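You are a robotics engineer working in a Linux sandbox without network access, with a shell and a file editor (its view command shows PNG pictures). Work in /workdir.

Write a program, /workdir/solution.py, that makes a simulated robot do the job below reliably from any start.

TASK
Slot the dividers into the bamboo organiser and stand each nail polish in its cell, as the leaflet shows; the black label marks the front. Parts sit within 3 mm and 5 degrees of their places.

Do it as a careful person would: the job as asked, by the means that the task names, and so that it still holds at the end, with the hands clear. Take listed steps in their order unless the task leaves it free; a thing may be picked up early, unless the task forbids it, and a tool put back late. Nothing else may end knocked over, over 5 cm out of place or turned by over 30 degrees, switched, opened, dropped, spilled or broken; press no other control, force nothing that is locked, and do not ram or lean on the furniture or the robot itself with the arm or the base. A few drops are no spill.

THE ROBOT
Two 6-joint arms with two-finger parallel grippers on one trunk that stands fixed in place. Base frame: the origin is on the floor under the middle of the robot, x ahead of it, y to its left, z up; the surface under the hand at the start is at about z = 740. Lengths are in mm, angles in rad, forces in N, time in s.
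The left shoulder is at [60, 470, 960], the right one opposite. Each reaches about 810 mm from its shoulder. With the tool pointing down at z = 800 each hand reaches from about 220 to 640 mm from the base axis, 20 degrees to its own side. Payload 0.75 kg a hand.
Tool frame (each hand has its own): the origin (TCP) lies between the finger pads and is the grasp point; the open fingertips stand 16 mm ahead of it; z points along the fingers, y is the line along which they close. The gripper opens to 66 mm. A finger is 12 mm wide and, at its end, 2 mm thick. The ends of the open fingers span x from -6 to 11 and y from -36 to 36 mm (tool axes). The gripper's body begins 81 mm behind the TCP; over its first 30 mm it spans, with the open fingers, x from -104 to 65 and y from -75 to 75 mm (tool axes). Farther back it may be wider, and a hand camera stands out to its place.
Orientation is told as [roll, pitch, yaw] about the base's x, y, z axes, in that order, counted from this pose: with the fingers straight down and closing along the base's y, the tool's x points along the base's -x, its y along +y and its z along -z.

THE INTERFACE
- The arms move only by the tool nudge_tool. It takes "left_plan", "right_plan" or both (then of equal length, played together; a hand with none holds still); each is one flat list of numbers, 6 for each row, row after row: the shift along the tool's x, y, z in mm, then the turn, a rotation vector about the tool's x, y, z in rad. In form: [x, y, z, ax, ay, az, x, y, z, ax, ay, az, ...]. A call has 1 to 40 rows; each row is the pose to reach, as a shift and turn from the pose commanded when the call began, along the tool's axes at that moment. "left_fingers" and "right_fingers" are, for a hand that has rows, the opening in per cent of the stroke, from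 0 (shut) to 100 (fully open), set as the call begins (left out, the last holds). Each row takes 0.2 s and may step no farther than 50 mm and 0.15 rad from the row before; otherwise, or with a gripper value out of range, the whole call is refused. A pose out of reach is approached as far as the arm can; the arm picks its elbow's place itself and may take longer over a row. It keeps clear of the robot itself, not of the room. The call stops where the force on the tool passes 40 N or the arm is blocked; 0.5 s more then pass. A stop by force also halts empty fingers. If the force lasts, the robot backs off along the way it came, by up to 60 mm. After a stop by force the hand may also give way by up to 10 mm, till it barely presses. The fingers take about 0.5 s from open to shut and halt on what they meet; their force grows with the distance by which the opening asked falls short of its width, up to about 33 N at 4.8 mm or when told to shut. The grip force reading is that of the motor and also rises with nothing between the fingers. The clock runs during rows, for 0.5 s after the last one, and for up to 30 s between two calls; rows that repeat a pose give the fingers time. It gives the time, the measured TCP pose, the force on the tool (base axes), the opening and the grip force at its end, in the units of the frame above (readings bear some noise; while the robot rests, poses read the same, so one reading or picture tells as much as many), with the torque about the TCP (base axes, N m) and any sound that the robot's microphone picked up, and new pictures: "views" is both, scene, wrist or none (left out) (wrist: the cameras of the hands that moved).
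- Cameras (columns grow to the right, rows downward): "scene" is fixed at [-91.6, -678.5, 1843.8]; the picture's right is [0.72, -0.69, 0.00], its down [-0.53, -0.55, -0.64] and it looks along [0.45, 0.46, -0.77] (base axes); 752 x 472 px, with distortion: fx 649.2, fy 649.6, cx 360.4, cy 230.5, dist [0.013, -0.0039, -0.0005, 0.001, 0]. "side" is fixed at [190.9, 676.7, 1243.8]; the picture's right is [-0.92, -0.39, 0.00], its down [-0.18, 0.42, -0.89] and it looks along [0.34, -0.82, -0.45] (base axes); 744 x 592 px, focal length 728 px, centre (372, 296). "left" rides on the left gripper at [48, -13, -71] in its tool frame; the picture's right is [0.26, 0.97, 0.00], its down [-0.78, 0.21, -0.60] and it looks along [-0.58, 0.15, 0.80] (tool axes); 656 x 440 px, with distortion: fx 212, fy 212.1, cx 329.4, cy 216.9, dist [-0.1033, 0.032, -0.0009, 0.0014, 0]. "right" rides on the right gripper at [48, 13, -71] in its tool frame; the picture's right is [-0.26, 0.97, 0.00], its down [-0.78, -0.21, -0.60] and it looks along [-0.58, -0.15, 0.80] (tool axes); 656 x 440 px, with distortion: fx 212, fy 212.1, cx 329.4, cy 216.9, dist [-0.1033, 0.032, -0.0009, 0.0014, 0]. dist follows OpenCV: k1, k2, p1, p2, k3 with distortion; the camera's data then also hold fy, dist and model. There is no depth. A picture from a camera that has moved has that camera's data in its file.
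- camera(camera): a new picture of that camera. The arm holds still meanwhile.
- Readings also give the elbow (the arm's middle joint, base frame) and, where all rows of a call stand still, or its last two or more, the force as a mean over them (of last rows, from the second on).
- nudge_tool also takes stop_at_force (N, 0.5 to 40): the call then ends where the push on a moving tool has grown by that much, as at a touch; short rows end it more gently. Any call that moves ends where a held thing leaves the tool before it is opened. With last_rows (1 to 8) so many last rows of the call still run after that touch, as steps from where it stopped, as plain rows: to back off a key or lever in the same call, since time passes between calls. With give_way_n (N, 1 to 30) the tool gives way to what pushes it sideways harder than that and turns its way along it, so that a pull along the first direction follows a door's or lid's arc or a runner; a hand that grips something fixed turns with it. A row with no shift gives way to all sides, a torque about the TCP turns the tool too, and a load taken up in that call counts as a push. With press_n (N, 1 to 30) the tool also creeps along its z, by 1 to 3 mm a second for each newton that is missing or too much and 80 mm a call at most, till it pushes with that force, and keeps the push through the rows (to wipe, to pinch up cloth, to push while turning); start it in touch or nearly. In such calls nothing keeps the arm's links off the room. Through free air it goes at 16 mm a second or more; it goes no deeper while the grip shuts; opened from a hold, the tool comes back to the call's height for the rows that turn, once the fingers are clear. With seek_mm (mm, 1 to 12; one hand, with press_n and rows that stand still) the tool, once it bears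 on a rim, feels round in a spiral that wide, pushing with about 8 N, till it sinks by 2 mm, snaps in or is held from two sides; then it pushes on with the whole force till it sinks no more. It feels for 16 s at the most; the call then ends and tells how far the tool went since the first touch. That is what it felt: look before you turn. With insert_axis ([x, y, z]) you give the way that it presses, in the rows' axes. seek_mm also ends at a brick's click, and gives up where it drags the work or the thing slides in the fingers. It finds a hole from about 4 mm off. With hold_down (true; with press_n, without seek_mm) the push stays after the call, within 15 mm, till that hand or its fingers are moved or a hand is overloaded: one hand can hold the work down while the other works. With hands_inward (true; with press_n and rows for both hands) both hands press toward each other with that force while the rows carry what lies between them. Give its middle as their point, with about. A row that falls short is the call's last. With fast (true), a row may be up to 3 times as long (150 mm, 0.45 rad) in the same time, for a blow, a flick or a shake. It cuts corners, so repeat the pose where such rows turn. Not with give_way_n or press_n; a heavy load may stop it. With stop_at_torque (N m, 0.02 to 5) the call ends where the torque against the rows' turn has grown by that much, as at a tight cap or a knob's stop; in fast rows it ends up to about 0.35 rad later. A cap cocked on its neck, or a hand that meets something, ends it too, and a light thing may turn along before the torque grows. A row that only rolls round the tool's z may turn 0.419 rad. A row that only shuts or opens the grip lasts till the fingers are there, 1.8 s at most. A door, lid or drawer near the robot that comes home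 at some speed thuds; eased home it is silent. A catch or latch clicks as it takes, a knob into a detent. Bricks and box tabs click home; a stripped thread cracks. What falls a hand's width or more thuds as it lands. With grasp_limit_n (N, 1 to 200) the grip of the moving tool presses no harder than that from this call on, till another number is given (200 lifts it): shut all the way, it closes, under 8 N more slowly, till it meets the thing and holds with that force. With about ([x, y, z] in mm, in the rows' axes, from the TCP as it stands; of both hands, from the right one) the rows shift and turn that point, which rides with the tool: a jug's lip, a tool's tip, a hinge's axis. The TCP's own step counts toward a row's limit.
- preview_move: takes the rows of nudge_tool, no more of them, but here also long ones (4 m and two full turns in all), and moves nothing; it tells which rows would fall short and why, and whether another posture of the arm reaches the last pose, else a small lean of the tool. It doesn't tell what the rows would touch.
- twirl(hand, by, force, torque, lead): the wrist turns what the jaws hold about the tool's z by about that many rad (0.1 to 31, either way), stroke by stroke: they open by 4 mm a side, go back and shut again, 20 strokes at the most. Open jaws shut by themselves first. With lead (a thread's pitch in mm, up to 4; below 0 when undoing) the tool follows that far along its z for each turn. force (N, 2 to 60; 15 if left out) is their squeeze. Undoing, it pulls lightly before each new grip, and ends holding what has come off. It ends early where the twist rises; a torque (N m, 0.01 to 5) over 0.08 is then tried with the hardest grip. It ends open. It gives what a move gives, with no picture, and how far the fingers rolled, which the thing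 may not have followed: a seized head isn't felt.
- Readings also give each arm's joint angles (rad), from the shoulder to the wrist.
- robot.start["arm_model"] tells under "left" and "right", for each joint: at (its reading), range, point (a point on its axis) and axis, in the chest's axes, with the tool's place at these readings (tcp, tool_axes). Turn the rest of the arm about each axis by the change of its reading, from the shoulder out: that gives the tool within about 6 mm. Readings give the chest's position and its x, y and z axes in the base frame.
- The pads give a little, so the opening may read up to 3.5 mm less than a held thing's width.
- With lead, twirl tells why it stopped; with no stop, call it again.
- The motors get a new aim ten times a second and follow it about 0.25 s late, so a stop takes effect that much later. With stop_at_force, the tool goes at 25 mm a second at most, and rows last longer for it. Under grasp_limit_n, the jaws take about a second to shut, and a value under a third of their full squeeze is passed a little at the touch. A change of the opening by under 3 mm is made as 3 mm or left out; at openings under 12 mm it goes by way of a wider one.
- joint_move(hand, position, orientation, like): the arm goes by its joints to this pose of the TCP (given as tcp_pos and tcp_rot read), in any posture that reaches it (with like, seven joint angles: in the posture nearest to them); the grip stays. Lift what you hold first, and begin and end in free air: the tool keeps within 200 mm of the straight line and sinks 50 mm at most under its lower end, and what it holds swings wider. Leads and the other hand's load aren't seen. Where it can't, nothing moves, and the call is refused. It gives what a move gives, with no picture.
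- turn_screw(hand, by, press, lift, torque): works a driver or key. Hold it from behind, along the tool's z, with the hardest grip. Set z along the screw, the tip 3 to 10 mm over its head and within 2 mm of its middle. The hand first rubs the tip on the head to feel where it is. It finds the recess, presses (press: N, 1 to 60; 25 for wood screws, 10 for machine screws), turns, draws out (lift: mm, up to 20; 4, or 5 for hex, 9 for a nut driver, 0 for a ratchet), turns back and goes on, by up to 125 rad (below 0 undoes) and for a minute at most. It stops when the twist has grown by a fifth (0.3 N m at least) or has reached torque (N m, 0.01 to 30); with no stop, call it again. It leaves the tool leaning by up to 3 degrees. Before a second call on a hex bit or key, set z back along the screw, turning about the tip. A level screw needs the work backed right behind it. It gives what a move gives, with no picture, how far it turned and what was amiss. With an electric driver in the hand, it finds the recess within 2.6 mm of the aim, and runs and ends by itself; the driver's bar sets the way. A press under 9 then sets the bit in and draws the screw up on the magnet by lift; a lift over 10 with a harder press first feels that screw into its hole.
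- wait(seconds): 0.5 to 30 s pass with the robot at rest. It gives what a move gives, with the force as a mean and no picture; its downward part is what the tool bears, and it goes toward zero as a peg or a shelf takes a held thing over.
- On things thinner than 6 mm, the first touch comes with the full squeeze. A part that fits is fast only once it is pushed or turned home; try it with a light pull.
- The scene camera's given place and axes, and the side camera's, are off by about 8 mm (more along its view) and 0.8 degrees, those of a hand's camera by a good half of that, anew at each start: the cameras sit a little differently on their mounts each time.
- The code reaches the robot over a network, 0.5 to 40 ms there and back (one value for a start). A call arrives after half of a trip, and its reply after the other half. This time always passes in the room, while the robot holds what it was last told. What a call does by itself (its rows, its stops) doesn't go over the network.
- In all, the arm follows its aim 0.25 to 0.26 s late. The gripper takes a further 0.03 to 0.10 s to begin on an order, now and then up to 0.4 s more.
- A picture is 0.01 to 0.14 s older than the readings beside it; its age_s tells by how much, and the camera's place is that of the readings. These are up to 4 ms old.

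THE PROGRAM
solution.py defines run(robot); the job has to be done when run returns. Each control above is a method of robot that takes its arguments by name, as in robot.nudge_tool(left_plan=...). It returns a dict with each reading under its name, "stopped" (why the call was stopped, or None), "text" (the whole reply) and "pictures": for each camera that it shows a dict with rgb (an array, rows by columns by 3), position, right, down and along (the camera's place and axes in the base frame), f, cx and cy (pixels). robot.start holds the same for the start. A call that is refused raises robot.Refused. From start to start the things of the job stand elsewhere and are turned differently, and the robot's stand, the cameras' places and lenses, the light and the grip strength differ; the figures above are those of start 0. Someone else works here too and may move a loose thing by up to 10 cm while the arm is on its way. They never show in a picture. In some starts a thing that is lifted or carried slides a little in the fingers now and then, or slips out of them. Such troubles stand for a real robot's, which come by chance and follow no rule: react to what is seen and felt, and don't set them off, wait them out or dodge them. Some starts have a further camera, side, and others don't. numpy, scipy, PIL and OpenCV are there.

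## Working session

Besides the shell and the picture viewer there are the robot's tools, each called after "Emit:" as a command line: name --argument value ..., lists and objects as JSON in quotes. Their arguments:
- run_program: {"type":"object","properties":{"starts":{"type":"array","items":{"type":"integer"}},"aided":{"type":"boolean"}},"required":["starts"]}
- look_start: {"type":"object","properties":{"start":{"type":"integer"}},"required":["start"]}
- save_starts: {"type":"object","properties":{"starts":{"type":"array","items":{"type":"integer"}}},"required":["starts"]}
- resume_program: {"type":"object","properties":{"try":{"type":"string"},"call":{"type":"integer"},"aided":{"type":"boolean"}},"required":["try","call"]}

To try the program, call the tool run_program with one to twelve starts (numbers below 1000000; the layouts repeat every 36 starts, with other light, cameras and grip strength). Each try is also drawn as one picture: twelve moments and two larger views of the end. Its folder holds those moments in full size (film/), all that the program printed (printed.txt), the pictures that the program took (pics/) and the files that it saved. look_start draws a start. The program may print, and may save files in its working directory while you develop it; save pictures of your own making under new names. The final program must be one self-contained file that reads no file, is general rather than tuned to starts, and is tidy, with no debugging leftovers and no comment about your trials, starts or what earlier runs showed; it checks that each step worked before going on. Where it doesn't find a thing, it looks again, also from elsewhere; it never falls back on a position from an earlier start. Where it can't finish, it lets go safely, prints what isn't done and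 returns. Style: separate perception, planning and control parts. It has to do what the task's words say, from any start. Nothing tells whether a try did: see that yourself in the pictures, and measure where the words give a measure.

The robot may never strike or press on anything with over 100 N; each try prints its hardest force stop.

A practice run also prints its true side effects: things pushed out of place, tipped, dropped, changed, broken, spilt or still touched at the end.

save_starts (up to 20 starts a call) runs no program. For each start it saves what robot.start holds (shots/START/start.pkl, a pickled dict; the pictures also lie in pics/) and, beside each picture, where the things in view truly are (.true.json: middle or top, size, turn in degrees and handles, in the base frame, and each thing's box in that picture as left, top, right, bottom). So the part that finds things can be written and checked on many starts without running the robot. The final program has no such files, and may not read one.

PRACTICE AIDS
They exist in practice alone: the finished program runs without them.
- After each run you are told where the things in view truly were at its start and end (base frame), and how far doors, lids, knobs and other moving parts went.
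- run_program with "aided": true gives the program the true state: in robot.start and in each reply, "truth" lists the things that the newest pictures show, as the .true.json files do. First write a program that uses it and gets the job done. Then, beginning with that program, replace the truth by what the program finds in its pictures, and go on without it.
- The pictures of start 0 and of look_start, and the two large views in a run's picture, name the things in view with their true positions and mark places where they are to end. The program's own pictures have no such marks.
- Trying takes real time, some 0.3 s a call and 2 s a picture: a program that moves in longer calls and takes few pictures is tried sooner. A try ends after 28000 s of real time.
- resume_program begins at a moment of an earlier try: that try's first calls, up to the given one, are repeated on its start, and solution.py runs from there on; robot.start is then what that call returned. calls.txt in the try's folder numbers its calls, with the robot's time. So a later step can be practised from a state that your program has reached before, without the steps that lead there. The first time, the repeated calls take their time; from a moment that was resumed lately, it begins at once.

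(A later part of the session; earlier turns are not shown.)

Emit:
run_program --starts '[43,47,49,51,66]' --aided true

```text
start 43: the program ran to its end; ended at 2734 s after 1453 calls; force stops 0; side effects: none; picture: runs/023_start43/film.png
truly, at the start (base frame, mm): long divider middle [561.0, 330.0, 765.0], turned -1.0 degrees; long divider middle [560.0, 264.0, 765.0], turned -1.0 degrees; long divider middle [559.0, 198.0, 765.0], turned -1.0 degrees; short divider middle [562.0, 363.0, 765.0], turned -1.0 degrees; short divider middle [561.0, 297.0, 765.0], turned -1.0 degrees; short divider middle [560.0, 231.0, 765.0], turned -1.0 degrees; short divider middle [559.0, 165.0, 765.0], turned -1.0 degrees; nail polish bottle middle [592.0, -337.0, 784.0], turned -90.0 degrees; nail polish bottle middle [528.0, -263.0, 784.0], turned -90.0 degrees; nail polish bottle middle [464.0, -337.0, 784.0], turned -90.0 degrees; nail polish bottle middle [656.0, -263.0, 784.0], turned -90.0 degrees; nail polish bottle middle [464.0, -263.0, 784.0], turned -90.0 degrees; nail polish bottle middle [528.0, -337.0, 784.0], turned -90.0 degrees; nail polish bottle middle [592.0, -263.0, 784.0], turned -90.0 degrees; divider tray middle [560.0, 264.0, 749.0], turned -91.0 degrees; bamboo organiser middle [540.0, -40.0, 763.0], turned -90.0 degrees
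truly, at the end (base frame, mm): long divider middle [273.0, -8.0, 766.0], turned -101.0 degrees; long divider middle [324.0, -18.0, 766.0], turned -101.0 degrees; long divider middle [374.0, -27.0, 766.0], turned -101.0 degrees; short divider middle [309.0, -94.0, 766.0], turned -11.0 degrees; short divider middle [319.0, -42.0, 766.0], turned -11.0 degrees; short divider middle [329.0, 7.0, 766.0], turned -11.0 degrees; short divider middle [338.0, 58.0, 766.0], turned -11.0 degrees; nail polish bottle middle [417.0, 68.0, 785.0], turned -100.0 degrees; nail polish bottle middle [408.0, 17.0, 785.0], turned -100.0 degrees; nail polish bottle middle [400.0, -32.0, 785.0], turned -100.0 degrees; nail polish bottle middle [389.0, -82.0, 785.0], turned -100.0 degrees; nail polish bottle middle [380.0, -132.0, 785.0], turned -101.0 degrees; nail polish bottle middle [309.0, 38.0, 785.0], turned -101.0 degrees; nail polish bottle middle [592.0, -263.0, 784.0], turned -90.0 degrees; white tray middle [560.0, -300.0, 745.0], turned -90.0 degrees; bamboo organiser middle [324.0, -18.0, 763.0], turned -101.0 degrees
[71] TROUBLE a long divider does not find its second groove
[338] TROUBLE not found: the pink bottle
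[481] TROUBLE the purple bottle does not stay where it is seen
[591] TROUBLE the purple bottle does not stay where it is seen
[703] TROUBLE the purple bottle does not stay where it is seen
[815] TROUBLE the purple bottle does not stay where it is seen
[925] TROUBLE the purple bottle does not stay where it is seen
[1041] TROUBLE the purple bottle does not stay where it is seen
[1153] TROUBLE the purple bottle does not stay where it is seen
[1269] TROUBLE the purple bottle does not stay where it is seen
[1379] TROUBLE the purple bottle does not stay where it is seen
    if _S[name]>_OPT.get(name,99): raise SystemError('dev stop')
SystemError: dev stop
calls 1453 looks 827 real 2423 cpu 186

start 47: the program ran to its end; ended at 644 s after 359 calls; force stops 0; side effects: none; picture: runs/023_start47/film.png
truly, at the start (base frame, mm): long divider middle [555.0, 390.0, 765.0], turned -2.0 degrees; long divider middle [553.0, 324.0, 765.0], turned -2.0 degrees; long divider middle [551.0, 258.0, 765.0], turned -2.0 degrees; short divider middle [557.0, 423.0, 765.0], turned -2.0 degrees; short divider middle [554.0, 357.0, 765.0], turned -2.0 degrees; short divider middle [552.0, 291.0, 765.0], turned -2.0 degrees; short divider middle [550.0, 225.0, 765.0], turned -2.0 degrees; nail polish bottle middle [592.0, -287.0, 784.0], turned -90.0 degrees; nail polish bottle middle [528.0, -213.0, 784.0], turned -90.0 degrees; nail polish bottle middle [464.0, -287.0, 784.0], turned -90.0 degrees; nail polish bottle middle [656.0, -213.0, 784.0], turned -90.0 degrees; nail polish bottle middle [464.0, -213.0, 784.0], turned -90.0 degrees; nail polish bottle middle [528.0, -287.0, 784.0], turned -90.0 degrees; nail polish bottle middle [592.0, -213.0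, 784.0], turned -90.0 degrees; divider tray middle [553.0, 324.0, 749.0], turned -92.0 degrees; bamboo organiser middle [540.0, 10.0, 763.0], turned -90.0 degrees
truly, at the end (base frame, mm): long divider middle [486.0, 12.0, 766.0], turned -90.0 degrees; long divider middle [537.0, 12.0, 766.0], turned -90.0 degrees; long divider middle [588.0, 12.0, 766.0], turned -90.0 degrees; short divider middle [538.0, -65.0, 766.0], turned 0.0 degrees; short divider middle [538.0, -13.0, 766.0], turned 0.0 degrees; short divider middle [538.0, 38.0, 766.0], turned 0.0 degrees; short divider middle [537.0, 89.0, 766.0], turned 0.0 degrees; nail polish bottle middle [612.0, 115.0, 785.0], turned -90.0 degrees; nail polish bottle middle [613.0, 64.0, 785.0], turned -90.0 degrees; nail polish bottle middle [613.0, 12.0, 785.0], turned -91.0 degrees; nail polish bottle middle [612.0, -38.0, 785.0], turned -90.0 degrees; nail polish bottle middle [614.0, -90.0, 785.0], turned -91.0 degrees; nail polish bottle middle [512.0, 62.0, 785.0], turned -90.0 degrees; nail polish bottle middle [511.0, -39.0, 785.0], turned -91.0 degrees; white tray middle [560.0, -250.0, 745.0], turned -90.0 degrees; divider tray middle [553.0, 326.0, 749.0], turned -92.0 degrees
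calls 359 looks 128 real 725 cpu 47

start 49: the program ran to its end; ended at 679 s after 382 calls; force stops 0; side effects: none; picture: runs/023_start49/film.png
truly, at the start (base frame, mm): long divider middle [603.0, 319.0, 765.0], turned 1.0 degrees; long divider middle [603.0, 253.0, 765.0], turned 1.0 degrees; long divider middle [604.0, 187.0, 765.0], turned 1.0 degrees; short divider middle [602.0, 352.0, 765.0], turned 1.0 degrees; short divider middle [603.0, 286.0, 765.0], turned 1.0 degrees; short divider middle [604.0, 220.0, 765.0], turned 1.0 degrees; short divider middle [604.0, 154.0, 765.0], turned 1.0 degrees; nail polish bottle middle [642.0, -337.0, 784.0], turned -90.0 degrees; nail polish bottle middle [578.0, -263.0, 784.0], turned -90.0 degrees; nail polish bottle middle [514.0, -337.0, 784.0], turned -90.0 degrees; nail polish bottle middle [706.0, -263.0, 784.0], turned -90.0 degrees; nail polish bottle middle [514.0, -263.0, 784.0], turned -90.0 degrees; nail polish bottle middle [578.0, -337.0, 784.0], turned -90.0 degrees; nail polish bottle middle [642.0, -263.0, 784.0], turned -90.0 degrees
truly, at the end (base frame, mm): long divider middle [535.0, -40.0, 766.0], turned -89.0 degrees; long divider middle [586.0, -40.0, 766.0], turned -89.0 degrees; long divider middle [637.0, -39.0, 766.0], turned -89.0 degrees; short divider middle [587.0, -116.0, 766.0], turned 1.0 degrees; short divider middle [587.0, -65.0, 766.0], turned 1.0 degrees; short divider middle [586.0, -14.0, 766.0], turned 1.0 degrees; short divider middle [586.0, 36.0, 766.0], turned 1.0 degrees; nail polish bottle middle [662.0, 62.0, 785.0], turned -90.0 degrees; nail polish bottle middle [662.0, 11.0, 785.0], turned -90.0 degrees; nail polish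 bottle middle [663.0, -39.0, 785.0], turned -89.0 degrees; nail polish bottle middle [665.0, -90.0, 785.0], turned -90.0 degrees; nail polish bottle middle [663.0, -142.0, 785.0], turned -90.0 degrees; nail polish bottle middle [561.0, 11.0, 785.0], turned -90.0 degrees; nail polish bottle middle [562.0, -91.0, 785.0], turned -90.0 degrees; divider tray middle [603.0, 254.0, 749.0], turned -89.0 degrees; white tray middle [610.0, -300.0, 745.0], turned -90.0 degrees
calls 382 looks 132 real 739 cpu 51

start 51: the program ran to its end; ended at 681 s after 379 calls; force stops 0; side effects: none; picture: runs/023_start51/film.png
truly, at the start (base frame, mm): long divider middle [611.0, 375.0, 765.0], turned 0.0 degrees; long divider middle [611.0, 309.0, 765.0], turned 0.0 degrees; long divider middle [611.0, 243.0, 765.0], turned 0.0 degrees; short divider middle [612.0, 408.0, 765.0], turned 0.0 degrees; short divider middle [611.0, 342.0, 765.0], turned 0.0 degrees; short divider middle [611.0, 276.0, 765.0], turned 0.0 degrees; short divider middle [611.0, 210.0, 765.0], turned 0.0 degrees; nail polish bottle middle [642.0, -287.0, 784.0], turned -90.0 degrees; nail polish bottle middle [578.0, -213.0, 784.0], turned -90.0 degrees; nail polish bottle middle [514.0, -287.0, 784.0], turned -90.0 degrees; nail polish bottle middle [706.0, -213.0, 784.0], turned -90.0 degrees; nail polish bottle middle [514.0, -213.0, 784.0], turned -90.0 degrees; nail polish bottle middle [578.0, -287.0, 784.0], turned -90.0 degrees; nail polish bottle middle [642.0, -213.0, 784.0], turned -90.0 degrees; divider tray middle [611.0, 309.0, 749.0], turned -90.0 degrees; bamboo organiser middle [590.0, 10.0, 763.0], turned -90.0 degrees
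truly, at the end (base frame, mm): long divider middle [535.0, 8.0, 766.0], turned -90.0 degrees; long divider middle [585.0, 8.0, 766.0], turned -89.0 degrees; long divider middle [637.0, 9.0, 766.0], turned -90.0 degrees; short divider middle [587.0, -69.0, 766.0], turned 1.0 degrees; short divider middle [586.0, -17.0, 766.0], turned 1.0 degrees; short divider middle [586.0, 34.0, 766.0], turned 1.0 degrees; short divider middle [584.0, 85.0, 766.0], turned 1.0 degrees; nail polish bottle middle [660.0, 109.0, 785.0], turned -89.0 degrees; nail polish bottle middle [660.0, 59.0, 785.0], turned -89.0 degrees; nail polish bottle middle [662.0, 7.0, 785.0], turned -89.0 degrees; nail polish bottle middle [660.0, -43.0, 785.0], turned -89.0 degrees; nail polish bottle middle [662.0, -94.0, 785.0], turned -90.0 degrees; nail polish bottle middle [559.0, 59.0, 785.0], turned -90.0 degrees; nail polish bottle middle [560.0, -44.0, 785.0], turned -90.0 degrees; white tray middle [610.0, -250.0, 745.0], turned -90.0 degrees; divider tray middle [611.0, 309.0, 749.0], turned -90.0 degrees
calls 379 looks 132 real 753 cpu 53

start 66: the program ran to its end; ended at 215 s after 95 calls; force stops 0; side effects: none; picture: runs/023_start66/film.png
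truly, at the start (base frame, mm): long divider middle [567.0, 423.0, 765.0], turned -5.0 degrees; long divider middle [562.0, 357.0, 765.0], turned -5.0 degrees; long divider middle [556.0, 292.0, 765.0], turned -5.0 degrees; short divider middle [570.0, 456.0, 765.0], turned -5.0 degrees; short divider middle [564.0, 390.0, 765.0], turned -5.0 degrees; short divider middle [559.0, 325.0, 765.0], turned -5.0 degrees; short divider middle [553.0, 259.0, 765.0], turned -5.0 degrees; nail polish bottle middle [592.0, -237.0, 784.0], turned -90.0 degrees; nail polish bottle middle [528.0, -163.0, 784.0], turned -90.0 degrees; nail polish bottle middle [464.0, -237.0, 784.0], turned -90.0 degrees; nail polish bottle middle [656.0, -163.0, 784.0], turned -90.0 degrees; nail polish bottle middle [464.0, -163.0, 784.0], turned -90.0 degrees; nail polish bottle middle [528.0, -237.0, 784.0], turned -90.0 degrees; nail polish bottle middle [592.0, -163.0, 784.0], turned -90.0 degrees; bamboo organiser middle [540.0, 60.0, 763.0], turned -90.0 degrees; white tray middle [560.0, -200.0, 745.0], turned -90.0 degrees
truly, at the end (base frame, mm): long divider middle [567.0, 423.0, 765.0], turned -5.0 degrees; long divider middle [563.0, 372.0, 767.0], turned -5.0 degrees; long divider middle [372.0, -19.0, 766.0], turned -100.0 degrees; short divider middle [570.0, 456.0, 765.0], turned -5.0 degrees; short divider middle [565.0, 392.0, 765.0], turned -5.0 degrees; short divider middle [559.0, 325.0, 765.0], turned -5.0 degrees; short divider middle [553.0, 259.0, 765.0], turned -5.0 degrees; nail polish bottle middle [592.0, -237.0, 784.0], turned -90.0 degrees; nail polish bottle middle [528.0, -163.0, 784.0], turned -90.0 degrees; nail polish bottle middle [464.0, -237.0,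 784.0], turned -90.0 degrees; nail polish bottle middle [656.0, -163.0, 784.0], turned -90.0 degrees; nail polish bottle middle [464.0, -163.0, 784.0], turned -90.0 degrees; nail polish bottle middle [528.0, -237.0, 784.0], turned -90.0 degrees; nail polish bottle middle [592.0, -163.0, 784.0], turned -90.0 degrees; bamboo organiser middle [321.0, -9.0, 763.0], turned -101.0 degrees; white tray middle [560.0, -200.0, 745.0], turned -90.0 degrees
[56] TROUBLE a long divider slipped out of the fingers
[63] TROUBLE a long divider is lost
[67] TROUBLE a long divider is lost
[71] TROUBLE a long divider is lost
[75] TROUBLE a long divider is lost
[79] TROUBLE a long divider is lost
[83] TROUBLE a long divider is lost
[87] TROUBLE a long divider is lost
[91] TROUBLE a long divider is lost
[95] TROUBLE a long divider is lost
Not done: a long divider is lost
calls 95 looks 38 real 211 cpu 14
```

```bash
cd /workdir && ls && wc -l src/*.py dev/hooks.py && cat src/10_geometry.py src/20_models.py
```

```text
build.py
dev
pics
runs
shots
solution.py
src
start0
tmp
  171 src/10_geometry.py
  205 src/20_models.py
  261 src/30_vision.py
  103 src/40_estimate.py
  191 src/50_scene.py
  240 src/60_planning.py
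  195 src/70_control.py
  456 src/80_job.py
   92 dev/hooks.py
 1914 total
import itertools

import cv2
import numpy as np
from scipy.sparse import coo_matrix
from scipy.sparse.csgraph import dijkstra
from scipy.spatial import cKDTree
from scipy.spatial.transform import Rotation

# --------------------------------------------------------------------------------------------------
# Geometry: poses are 4 x 4 matrices, twists are [shift, rotation vector], lengths are in mm.
# --------------------------------------------------------------------------------------------------

X, Y, Z = np.eye(3)
DOWNWARD = np.diag([-1.0, 1.0, -1.0])


def unit(vectors):
    vectors = np.asarray(vectors, float)
    return vectors / np.maximum(np.linalg.norm(vectors, axis=-1, keepdims=True), 1e-9)


def wrap(angle):
    return (angle + np.pi) % (2 * np.pi) - np.pi


def skew(v):
    return np.array([[0, -v[2], v[1]], [v[2], 0, -v[0]], [-v[1], v[0], 0.0]])


def turn(axis, angle):
    k = skew(axis)
    return np.eye(3) + np.sin(angle) * k + (1 - np.cos(angle)) * k @ k


def pose(position=(0, 0, 0), rotation=None):
    result = np.eye(4)
    result[:3, 3] = position
    if rotation is not None:
        result[:3, :3] = rotation
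    return result


def flat_pose(x, y, z, yaw):
    return pose((x, y, z), turn(Z, yaw))


def yaw_of(place):
    return np.arctan2(place[1, 0], place[0, 0])


def inverse(place):
    return pose(-place[:3, :3].T @ place[:3, 3], place[:3, :3].T)


def apply(place, points):
    return np.asarray(points, float) @ place[:3, :3].T + place[:3, 3]


def shifted(place, shift):
    return pose(place[:3, 3] + shift, place[:3, :3])


def twist_pose(twist):
    return pose(twist[:3], turn(unit(twist[3:]), np.linalg.norm(twist[3:])))


def pose_twist(place):
    return np.r_[place[:3, 3], Rotation.from_matrix(place[:3, :3]).as_rotvec()]


def gap(start, end):
    """The shift and the turn from one pose to another, along the axes of their common frame."""
    return np.r_[end[:3, 3] - start[:3, 3], Rotation.from_matrix(end[:3, :3] @ start[:3, :3].T).as_rotvec()]


def blend(start, end, part):
    step = gap(start, end) * part
    return pose(start[:3, 3] + step[:3], twist_pose(step)[:3, :3] @ start[:3, :3])


def turn_about(point, axis, angle):
    rotation = turn(axis, angle)
    return pose(point - rotation @ point, rotation)


def adjoint(place):
    rotation = place[:3, :3]
    return np.block([[rotation, skew(place[:3, 3]) @ rotation], [np.zeros((3, 3)), rotation]])


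def spread(shift, degrees):
    """The covariance of a twist with these standard deviations."""
    return np.diag(np.r_[np.broadcast_to(shift, 3), np.radians(np.broadcast_to(degrees, 3))] ** 2)


def tool_pose(position, yaw, tilt=0.0):
    """The tool pointing down, its tip swung by tilt toward the heading yaw."""
    return pose(position, turn(Z, yaw) @ DOWNWARD @ turn(Y, -tilt))


class Chain:
    """The kinematics of one arm."""

    JOINTS = [0, 1, 3, 4, 5, 6]
    LEVER = np.r_[1, 1, 1, 200, 200, 200]
    MARGIN = np.array([0.1, 0.035, 0.3, 0.1, 0.06, 0.1])

    def __init__(self, model, chest):
        self.zero = np.array(model["at"])[self.JOINTS]
        self.low, self.high = np.array(model["range"])[self.JOINTS].T
        self.points = apply(chest, np.array(model["point"])[self.JOINTS])
        self.axes = unit(np.array(model["axis"])[self.JOINTS] @ chest[:3, :3].T)
        self.home = chest @ pose(model["tcp"], Rotation.from_matrix(np.array(model["tool_axes"]).T).as_matrix())
        self.shoulder = self.points[1]
        self.wrist = apply(inverse(self.home), self.points[4])
        upper_arm = turn(self.axes[1], self.high[1] - 0.08 - self.zero[1]) @ (self.points[2] - self.shoulder)
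        self.lowest_elbow = np.array([np.hypot(*upper_arm[:2]), upper_arm[2]])
        self.forearm = np.linalg.norm(self.points[4] - self.points[2])

    def forward(self, angles):
        """The tool's pose, and the joints' twists in the base frame as columns."""
        place, twists = np.eye(4), np.zeros((6, 6))
        for i, (axis, point, angle) in enumerate(zip(self.axes, self.points, angles - self.zero)):
            twists[3:, i] = place[:3, :3] @ axis
            twists[:3, i] = skew(apply(place, point)) @ twists[3:, i]
            place = place @ turn_about(point, axis, angle)
        return place @ self.home, twists

    def refine(self, angles, position):
        """Coarse joint readings, changed as little as brings the tool to a finely read position."""
        place, twists = self.forward(angles)
        return angles + np.linalg.pinv((adjoint(pose(-place[:3, 3])) @ twists)[:3]) @ (position - place[:3, 3])

    def solve(self, goal, angles):
        """The joint angles near the given ones that reach the goal, or None."""
        angles = np.array(angles, float)
        for _ in range(40):
            place, twists = self.forward(angles)
            error = gap(place, goal) * self.LEVER
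            if np.abs(error).max() < 0.01:
                inside = (angles > self.low + self.MARGIN).all() and (angles < self.high - self.MARGIN).all()
                return angles if inside else None
            jacobian = adjoint(pose(-place[:3, 3])) @ twists * self.LEVER[:, None]
            step = np.linalg.solve(jacobian.T @ jacobian + np.eye(6), jacobian.T @ error)
            angles += step * min(1.0, 0.35 / np.abs(step).max())
        return None

    def posture(self, goal):
        """Elbow-up joint angles for the goal, or None."""
        offset = apply(goal, self.wrist) - self.shoulder
        zero_heading = np.arctan2(*np.cross(self.axes[1], Z)[1::-1])
        for flip in (0, np.pi):
            waist = wrap(self.zero[0] + (np.arctan2(offset[1], offset[0]) - zero_heading + flip) * self.axes[0][2])
            seed = np.array([waist, 0.0, 1.3, 0.0, 1.3, 0.0])
            place = self.forward(seed)[0]
            if (place[:3, 3] - self.shoulder)[:2] @ offset[:2] > 0:
                seed[5] = yaw_of(inverse(place) @ goal)
                return self.solve(goal, seed)
        return None

    def excess(self, radius, height):
        """How far a wrist so far out from the shoulder and over it is beyond what elbow and shoulder allow."""
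        by_elbow = np.hypot(radius, height) - 0.989 * (np.linalg.norm(self.lowest_elbow) + self.forearm)
        by_shoulder = np.hypot(np.maximum(radius - self.lowest_elbow[0], 0), np.minimum(height - self.lowest_elbow[1], 0))
        return np.maximum(by_elbow, by_shoulder - self.forearm)

    def overreach(self, tools):
        """How far these poses of the tool are beyond reach; below zero within it."""
        wrist = tools[..., :3, :3] @ self.wrist + tools[..., :3, 3] - self.shoulder
        return self.excess(np.linalg.norm(wrist[..., :2], axis=-1), wrist[..., 2])
# --------------------------------------------------------------------------------------------------
# Models: the parts, the hand and the leaflet's plan.
# The organiser's frame lies on the table under its middle, with x from the label to the back.
# A divider's frame is the middle of its top edge, with x along it. A bottle's is its foot.
# --------------------------------------------------------------------------------------------------

TABLE, TRAY_FLOOR = 740.0, 5.0
ORGANISER_HALF = np.array([111.5, 137.0])
WALL, RIB, RIM, FLOOR, PITCH = 8.0, 4.0, 46.0, 6.0, 51.0
DIVIDER_HALF = {"long": 128.5, "short": 103.0}
DIVIDER_HEIGHT, DIVIDER_THICKNESS, NOTCH, NOTCH_MOUTH = 40.0, 5.0, 5.7, 8.0
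RACK_KINDS, RACK_PITCH, RACK_HALF = ["short", "long"] * 3 + ["short"], 33.0, np.array([140.0, 120.0])
BODY_RADIUS, CAP_RADIUS, BOTTLE_HEIGHT = 18.0, 9.0, 78.0
BOTTLE_PROFILE = np.array([(0, 0.3), (17.9, 0.3), (17.9, 33.5), (16.7, 36.3), (9.7, 42), (8.4, 77.8), (0, 77.9)])
FULL_OPENING, PAD_MIDDLE = 66.0, np.array([3.0, 0, 8])

# The leaflet: long dividers first, then the short ones, then the bottles.
SLOTS = ([("long", flat_pose(x * PITCH, 0, RIM, -np.pi / 2)) for x in (1, 0, -1)]
         + [("short", flat_pose(0, y * PITCH, RIM, 0)) for y in (1.5, 0.5, -0.5, -1.5)])
CELLS = {colour: pose((x * PITCH, y * PITCH, FLOOR)) for colour, x, y in (
    ("red", 1.5, 2), ("orange", 1.5, 1), ("yellow", 1.5, 0), ("green", 1.5, -1), ("blue", 1.5, -2),
    ("pink", -0.5, 1), ("purple", -0.5, -1))}

# Hue, its tolerance (degrees) and the least saturation.
TINTS = {"red": (357, 11, 0.55), "orange": (22, 10, 0.55), "yellow": (54, 12, 0.5), "green": (138, 25, 0.38),
         "blue": (219, 16, 0.48), "purple": (272, 22, 0.4), "pink": (324, 22, 0.17), "bamboo": (38, 22, 0.22)}

# Kinds of edge: of a lit top face, against what lies behind, of a notch, of wood on the lining, of a finger, of a bottle.
TOP, OUTLINE, CUT, BORDER, DARK, PAINT = range(6)


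class Shape:
    """Boxes that hide what lies behind them, and points on the edges that a picture shows."""

    def __init__(self):
        self.boxes, self.rows = np.zeros((0, 2, 3)), np.zeros((0, 13))

    def box(self, corner, opposite):
        self.boxes = np.concatenate([self.boxes, np.sort([corner, opposite], axis=0)[None]])

    def edge(self, start, end, face, outward, kind):
        """Points 1 mm apart on the edge where a face with this normal ends toward outward."""
        start, end = np.array(start, float), np.array(end, float)
        count = max(1, int(np.linalg.norm(end - start) - 1))
        along = unit(end - start)
        points = (start + end) / 2 + along * (np.arange(count) - (count - 1) / 2)[:, None]
        self.rows = np.vstack([self.rows, np.c_[points, np.tile(np.r_[along, face, outward, kind], (count, 1))]])

    def edges(self, eye):
        """The rows of the edge points that are turned toward the eye."""
        to_eye, kind = unit(eye - self.rows[:, :3]), self.rows[:, 12]
        facing, outer_facing = (to_eye * self.rows[:, 6:9]).sum(1), (to_eye * self.rows[:, 9:12]).sum(1)
        return self.rows[(facing > np.where(kind == CUT, 0.2, 0.03)) & ((kind != OUTLINE) | (outer_facing < 0.02)) | (kind == DARK)]

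    def surface(self):
        """Points on the shape that a hand has to keep clear of."""
        return self.rows[::4, :3]

    def hides(self, eye, points):
        ray = points - eye
        ray[np.abs(ray) < 1e-9] = 1e-9
        crossings = (self.boxes[None] - eye) / ray[:, None, None, :]
        enter, leave = crossings.min(2).max(2), crossings.max(2).min(2)
        return ((enter < leave) & (enter < 1) & (leave > 0)).any(1)


class BottleShape(Shape):
    """A solid of revolution, whose outline depends on where it is seen from."""

    def __init__(self, colour):
        super().__init__()
        self.colour = colour

    def edges(self, eye):
        outline, rings = Shape(), []
        bearing, distance = np.arctan2(eye[1], eye[0]), np.hypot(eye[0], eye[1])
        normals = unit(np.diff(BOTTLE_PROFILE, axis=0)[:, ::-1] * (1, -1))
        for start, end, (out, up) in zip(BOTTLE_PROFILE[1:-2], BOTTLE_PROFILE[2:-1], normals[1:-1]):
            cosine = (start[0] * out + (start[1] - eye[2]) * up) / (out * distance + 1e-9)
            for side in (-1, 1) if abs(cosine) < 0.95 else ():
                radial = turn(Z, bearing + side * np.arccos(cosine)) @ X
                outline.edge(radial * start[0] + Z * start[1], radial * end[0] + Z * end[1], 0 * Z, radial * out + Z * up, PAINT)
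        for (radius, height), below, above in zip(BOTTLE_PROFILE[1:-1], normals, normals[1:]):
            angles = np.arange(0, 2 * np.pi, 1 / radius)
            radial = np.c_[np.cos(angles), np.sin(angles), 0 * angles]
            points, faces = radial * radius + Z * height, [radial * out + Z * up for out, up in (below, above)]
            seen = [((eye - points) * face).sum(1) > 0 for face in faces]
            keep = (seen[0] != seen[1]) | seen[1] & (height > BOTTLE_HEIGHT - 1) & (unit(eye - Z * height)[2] > 0.3)
            outward = np.where((seen[0] & seen[1])[:, None], radial, unit(faces[0] + faces[1]))
            rings.append(np.c_[points, np.cross(Z, radial), 0 * points, outward, 0 * angles + PAINT][keep])
        return np.vstack([outline.rows] + rings)

    def surface(self):
        heights = np.r_[1, 17, 34, 48:BOTTLE_HEIGHT:9.8]
        return np.array([turn(Z, angle) @ (np.interp(z, *BOTTLE_PROFILE[1:-1].T[::-1]), 0, z)
                         for z in heights for angle in np.arange(0, 6.2, np.pi / 5)])

    def hides(self, eye, points):
        way = unit(eye - points)
        nearest = np.clip(((Z * BOTTLE_HEIGHT / 2 - points) * way).sum(1), 40, np.linalg.norm(eye - points, axis=1))
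        samples = points[:, None] + way[:, None] * (nearest[:, None] + np.arange(-39, 42, 2.0))[..., None]
        return (np.hypot(samples[..., 0], samples[..., 1]) < np.interp(samples[..., 2], *BOTTLE_PROFILE[1:-1].T[::-1], 0, 0)).any(1)


def between_slots(half, centres, width):
    ends = [-half] + [centre + side * width / 2 for centre in centres for side in (-1, 1)] + [half]
    return list(zip(ends[::2], ends[1::2]))


def grid_lines(count):
    return (np.arange(count) - (count - 1) / 2) * PITCH


def organiser_shape():
    shape = Shape()
    for axis, side in itertools.product((0, 1), (-1, 1)):
        out, along = np.eye(3)[axis] * side, np.eye(3)[1 - axis]
        span = along * ORGANISER_HALF[1 - axis]
        outer, groove, inner = (out * (ORGANISER_HALF[axis] - depth) for depth in (0, WALL, WALL + RIB))
        shape.box(outer - span, groove + span + Z * RIM)
        shape.edge(outer - span + Z * RIM, outer + span + Z * RIM, Z, out, TOP)
        shape.edge(outer - span + Z * 2, outer + span + Z * 2, out, -Z, OUTLINE)
        ribs = between_slots(ORGANISER_HALF[1 - axis] - WALL - RIB, grid_lines(4 - axis), NOTCH_MOUTH)
        for i, (start, end) in enumerate(np.array(ribs)[..., None] * along):
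            shape.box(inner + start, groove + end + Z * RIM)
            shape.edge(inner + start + Z * RIM, inner + end + Z * RIM, Z, -out, TOP)
            shape.edge(inner + start + Z * FLOOR, inner + end + Z * FLOOR, -out, -Z, BORDER)
            if i > 0:
                shape.edge(inner + start + Z * RIM, groove + start + Z * RIM, Z, -along, TOP)
            if i < len(ribs) - 1:
                shape.edge(inner + end + Z * RIM, groove + end + Z * RIM, Z, along, TOP)
    return shape


def divider_shape(kind):
    """Long dividers are notched from above, short ones from below."""
    shape = Shape()
    half, y, height = DIVIDER_HALF[kind], DIVIDER_THICKNESS / 2, DIVIDER_HEIGHT
    upper, lower = (grid_lines(4), []) if kind == "long" else ([], grid_lines(3))
    for notches, top in ((upper, 0), (lower, -height / 2)):
        for start, end in between_slots(half, notches, NOTCH):
            shape.box((start, -y, top - height / 2), (end, y, top))
    for side in (-1, 1):
        for start, end in between_slots(half, upper, NOTCH_MOUTH):
            shape.edge((start, side * y, 0), (end, side * y, 0), Z, side * Y, TOP)
            x = end if side > 0 else start
            shape.edge((x, -y, 0), (x, y, 0), Z, side * X, TOP)
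        for start, end in between_slots(half, lower, NOTCH_MOUTH):
            shape.edge((start, side * y, -height), (end, side * y, -height), side * Y, -Z, OUTLINE)
        for way in (-1, 1):
            corner = (way * half, side * y, 2 - height), (way * half, side * y, 0)
            shape.edge(*corner, side * Y, way * X, CUT)
            shape.edge(*corner, way * X, side * Y, OUTLINE)
            for notches, start in ((upper, -2), (lower, 2 - height)):
                for x in np.add(notches, way * NOTCH / 2):
                    shape.edge((x, side * y, start), (x, side * y, -height / 2), side * Y, -way * X, CUT)
    return shape


def joined(parts):
    """One shape from (shape, pose) pairs that are turned by about whole right angles."""
    whole = Shape()
    for shape, place in parts:
        rows = shape.rows.copy()
        rows[:, :12] = (rows[:, :12].reshape(-1, 3) @ place[:3, :3].T).reshape(-1, 12)
        rows[:, :3] += place[:3, 3]
        whole.rows = np.vstack([whole.rows, rows])
        for corners in shape.boxes:
            whole.box(*apply(place, corners))
    return whole


# One finger in the tool frame, y counted from its inner face: two convex hulls; its outline and its cut-out.
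FINGER_HULLS = [np.array(corners, float) for corners in (
    [(8.4, 0, 15.6), (-1.4, 0, 15.5), (8.4, 2.3, 14.8), (20, 27, -42), (22, 3, -42), (-26, 7, -53), (-22, 22, -53)],
    [(31, 3, -51), (31, 26, -51), (24, 26, -42), (32, 28, -59), (28, 28, -67), (-26, 6, -53), (-26, 6, -68),
     (22, 3, -70), (22, 30, -70)])]
FINGER_OUTLINE = [((8.58, 2.25, 14.66), (17.18, 20.85, -28.17), Y), ((-0.59, -0.26, 15.62), (-23.66, 6.15, -47.47), -X),
                  ((8.45, -0.04, 14.72), (-1.32, -0.25, 14.35), Z), ((0.98, 2.21, -6.82), (-16.34, 7.01, -54.76), -X),
                  ((-15.72, 7.22, -56.8), (-4.31, 7.31, -56.81), -Z), ((3.05, 2.32, -6.76), (6.0, 3.88, -22.09), X)]


def finger_shape(opening):
    shape = Shape()
    for side, (start, end, outward) in itertools.product((-1, 1), FINGER_OUTLINE):
        start, end = ((np.array(point) + Y * opening / 2) * (1, side, 1) for point in (start, end))
        shape.edge(start, end, np.zeros(3), outward * (1, side, 1), DARK)
    return shape


def hand_shape(opening):
    """Generous boxes round the fingers, the gripper's body, its camera and the wrist."""
    shape = Shape()
    for side, (back, front, thickness, high, low) in itertools.product((-1, 1), (
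            (-7, 14, 9, -6, 18), (-16, 21, 17, -32, -6), (-26, 34, 32, -81, -32))):
        shape.box((back, side * (opening / 2 - 1), high), (front, side * (opening / 2 + thickness), low))
    shape.box((-42, -77, -125), (42, 77, -78))
    shape.box((30, -28, -105), (70, 28, -66))
    shape.box((-122, -28, -160), (-30, 28, -92))
    shape.box((-45, -45, -260), (45, 45, -120))
    return shape


ORGANISER = organiser_shape()
DIVIDERS = {kind: divider_shape(kind) for kind in DIVIDER_HALF}
```

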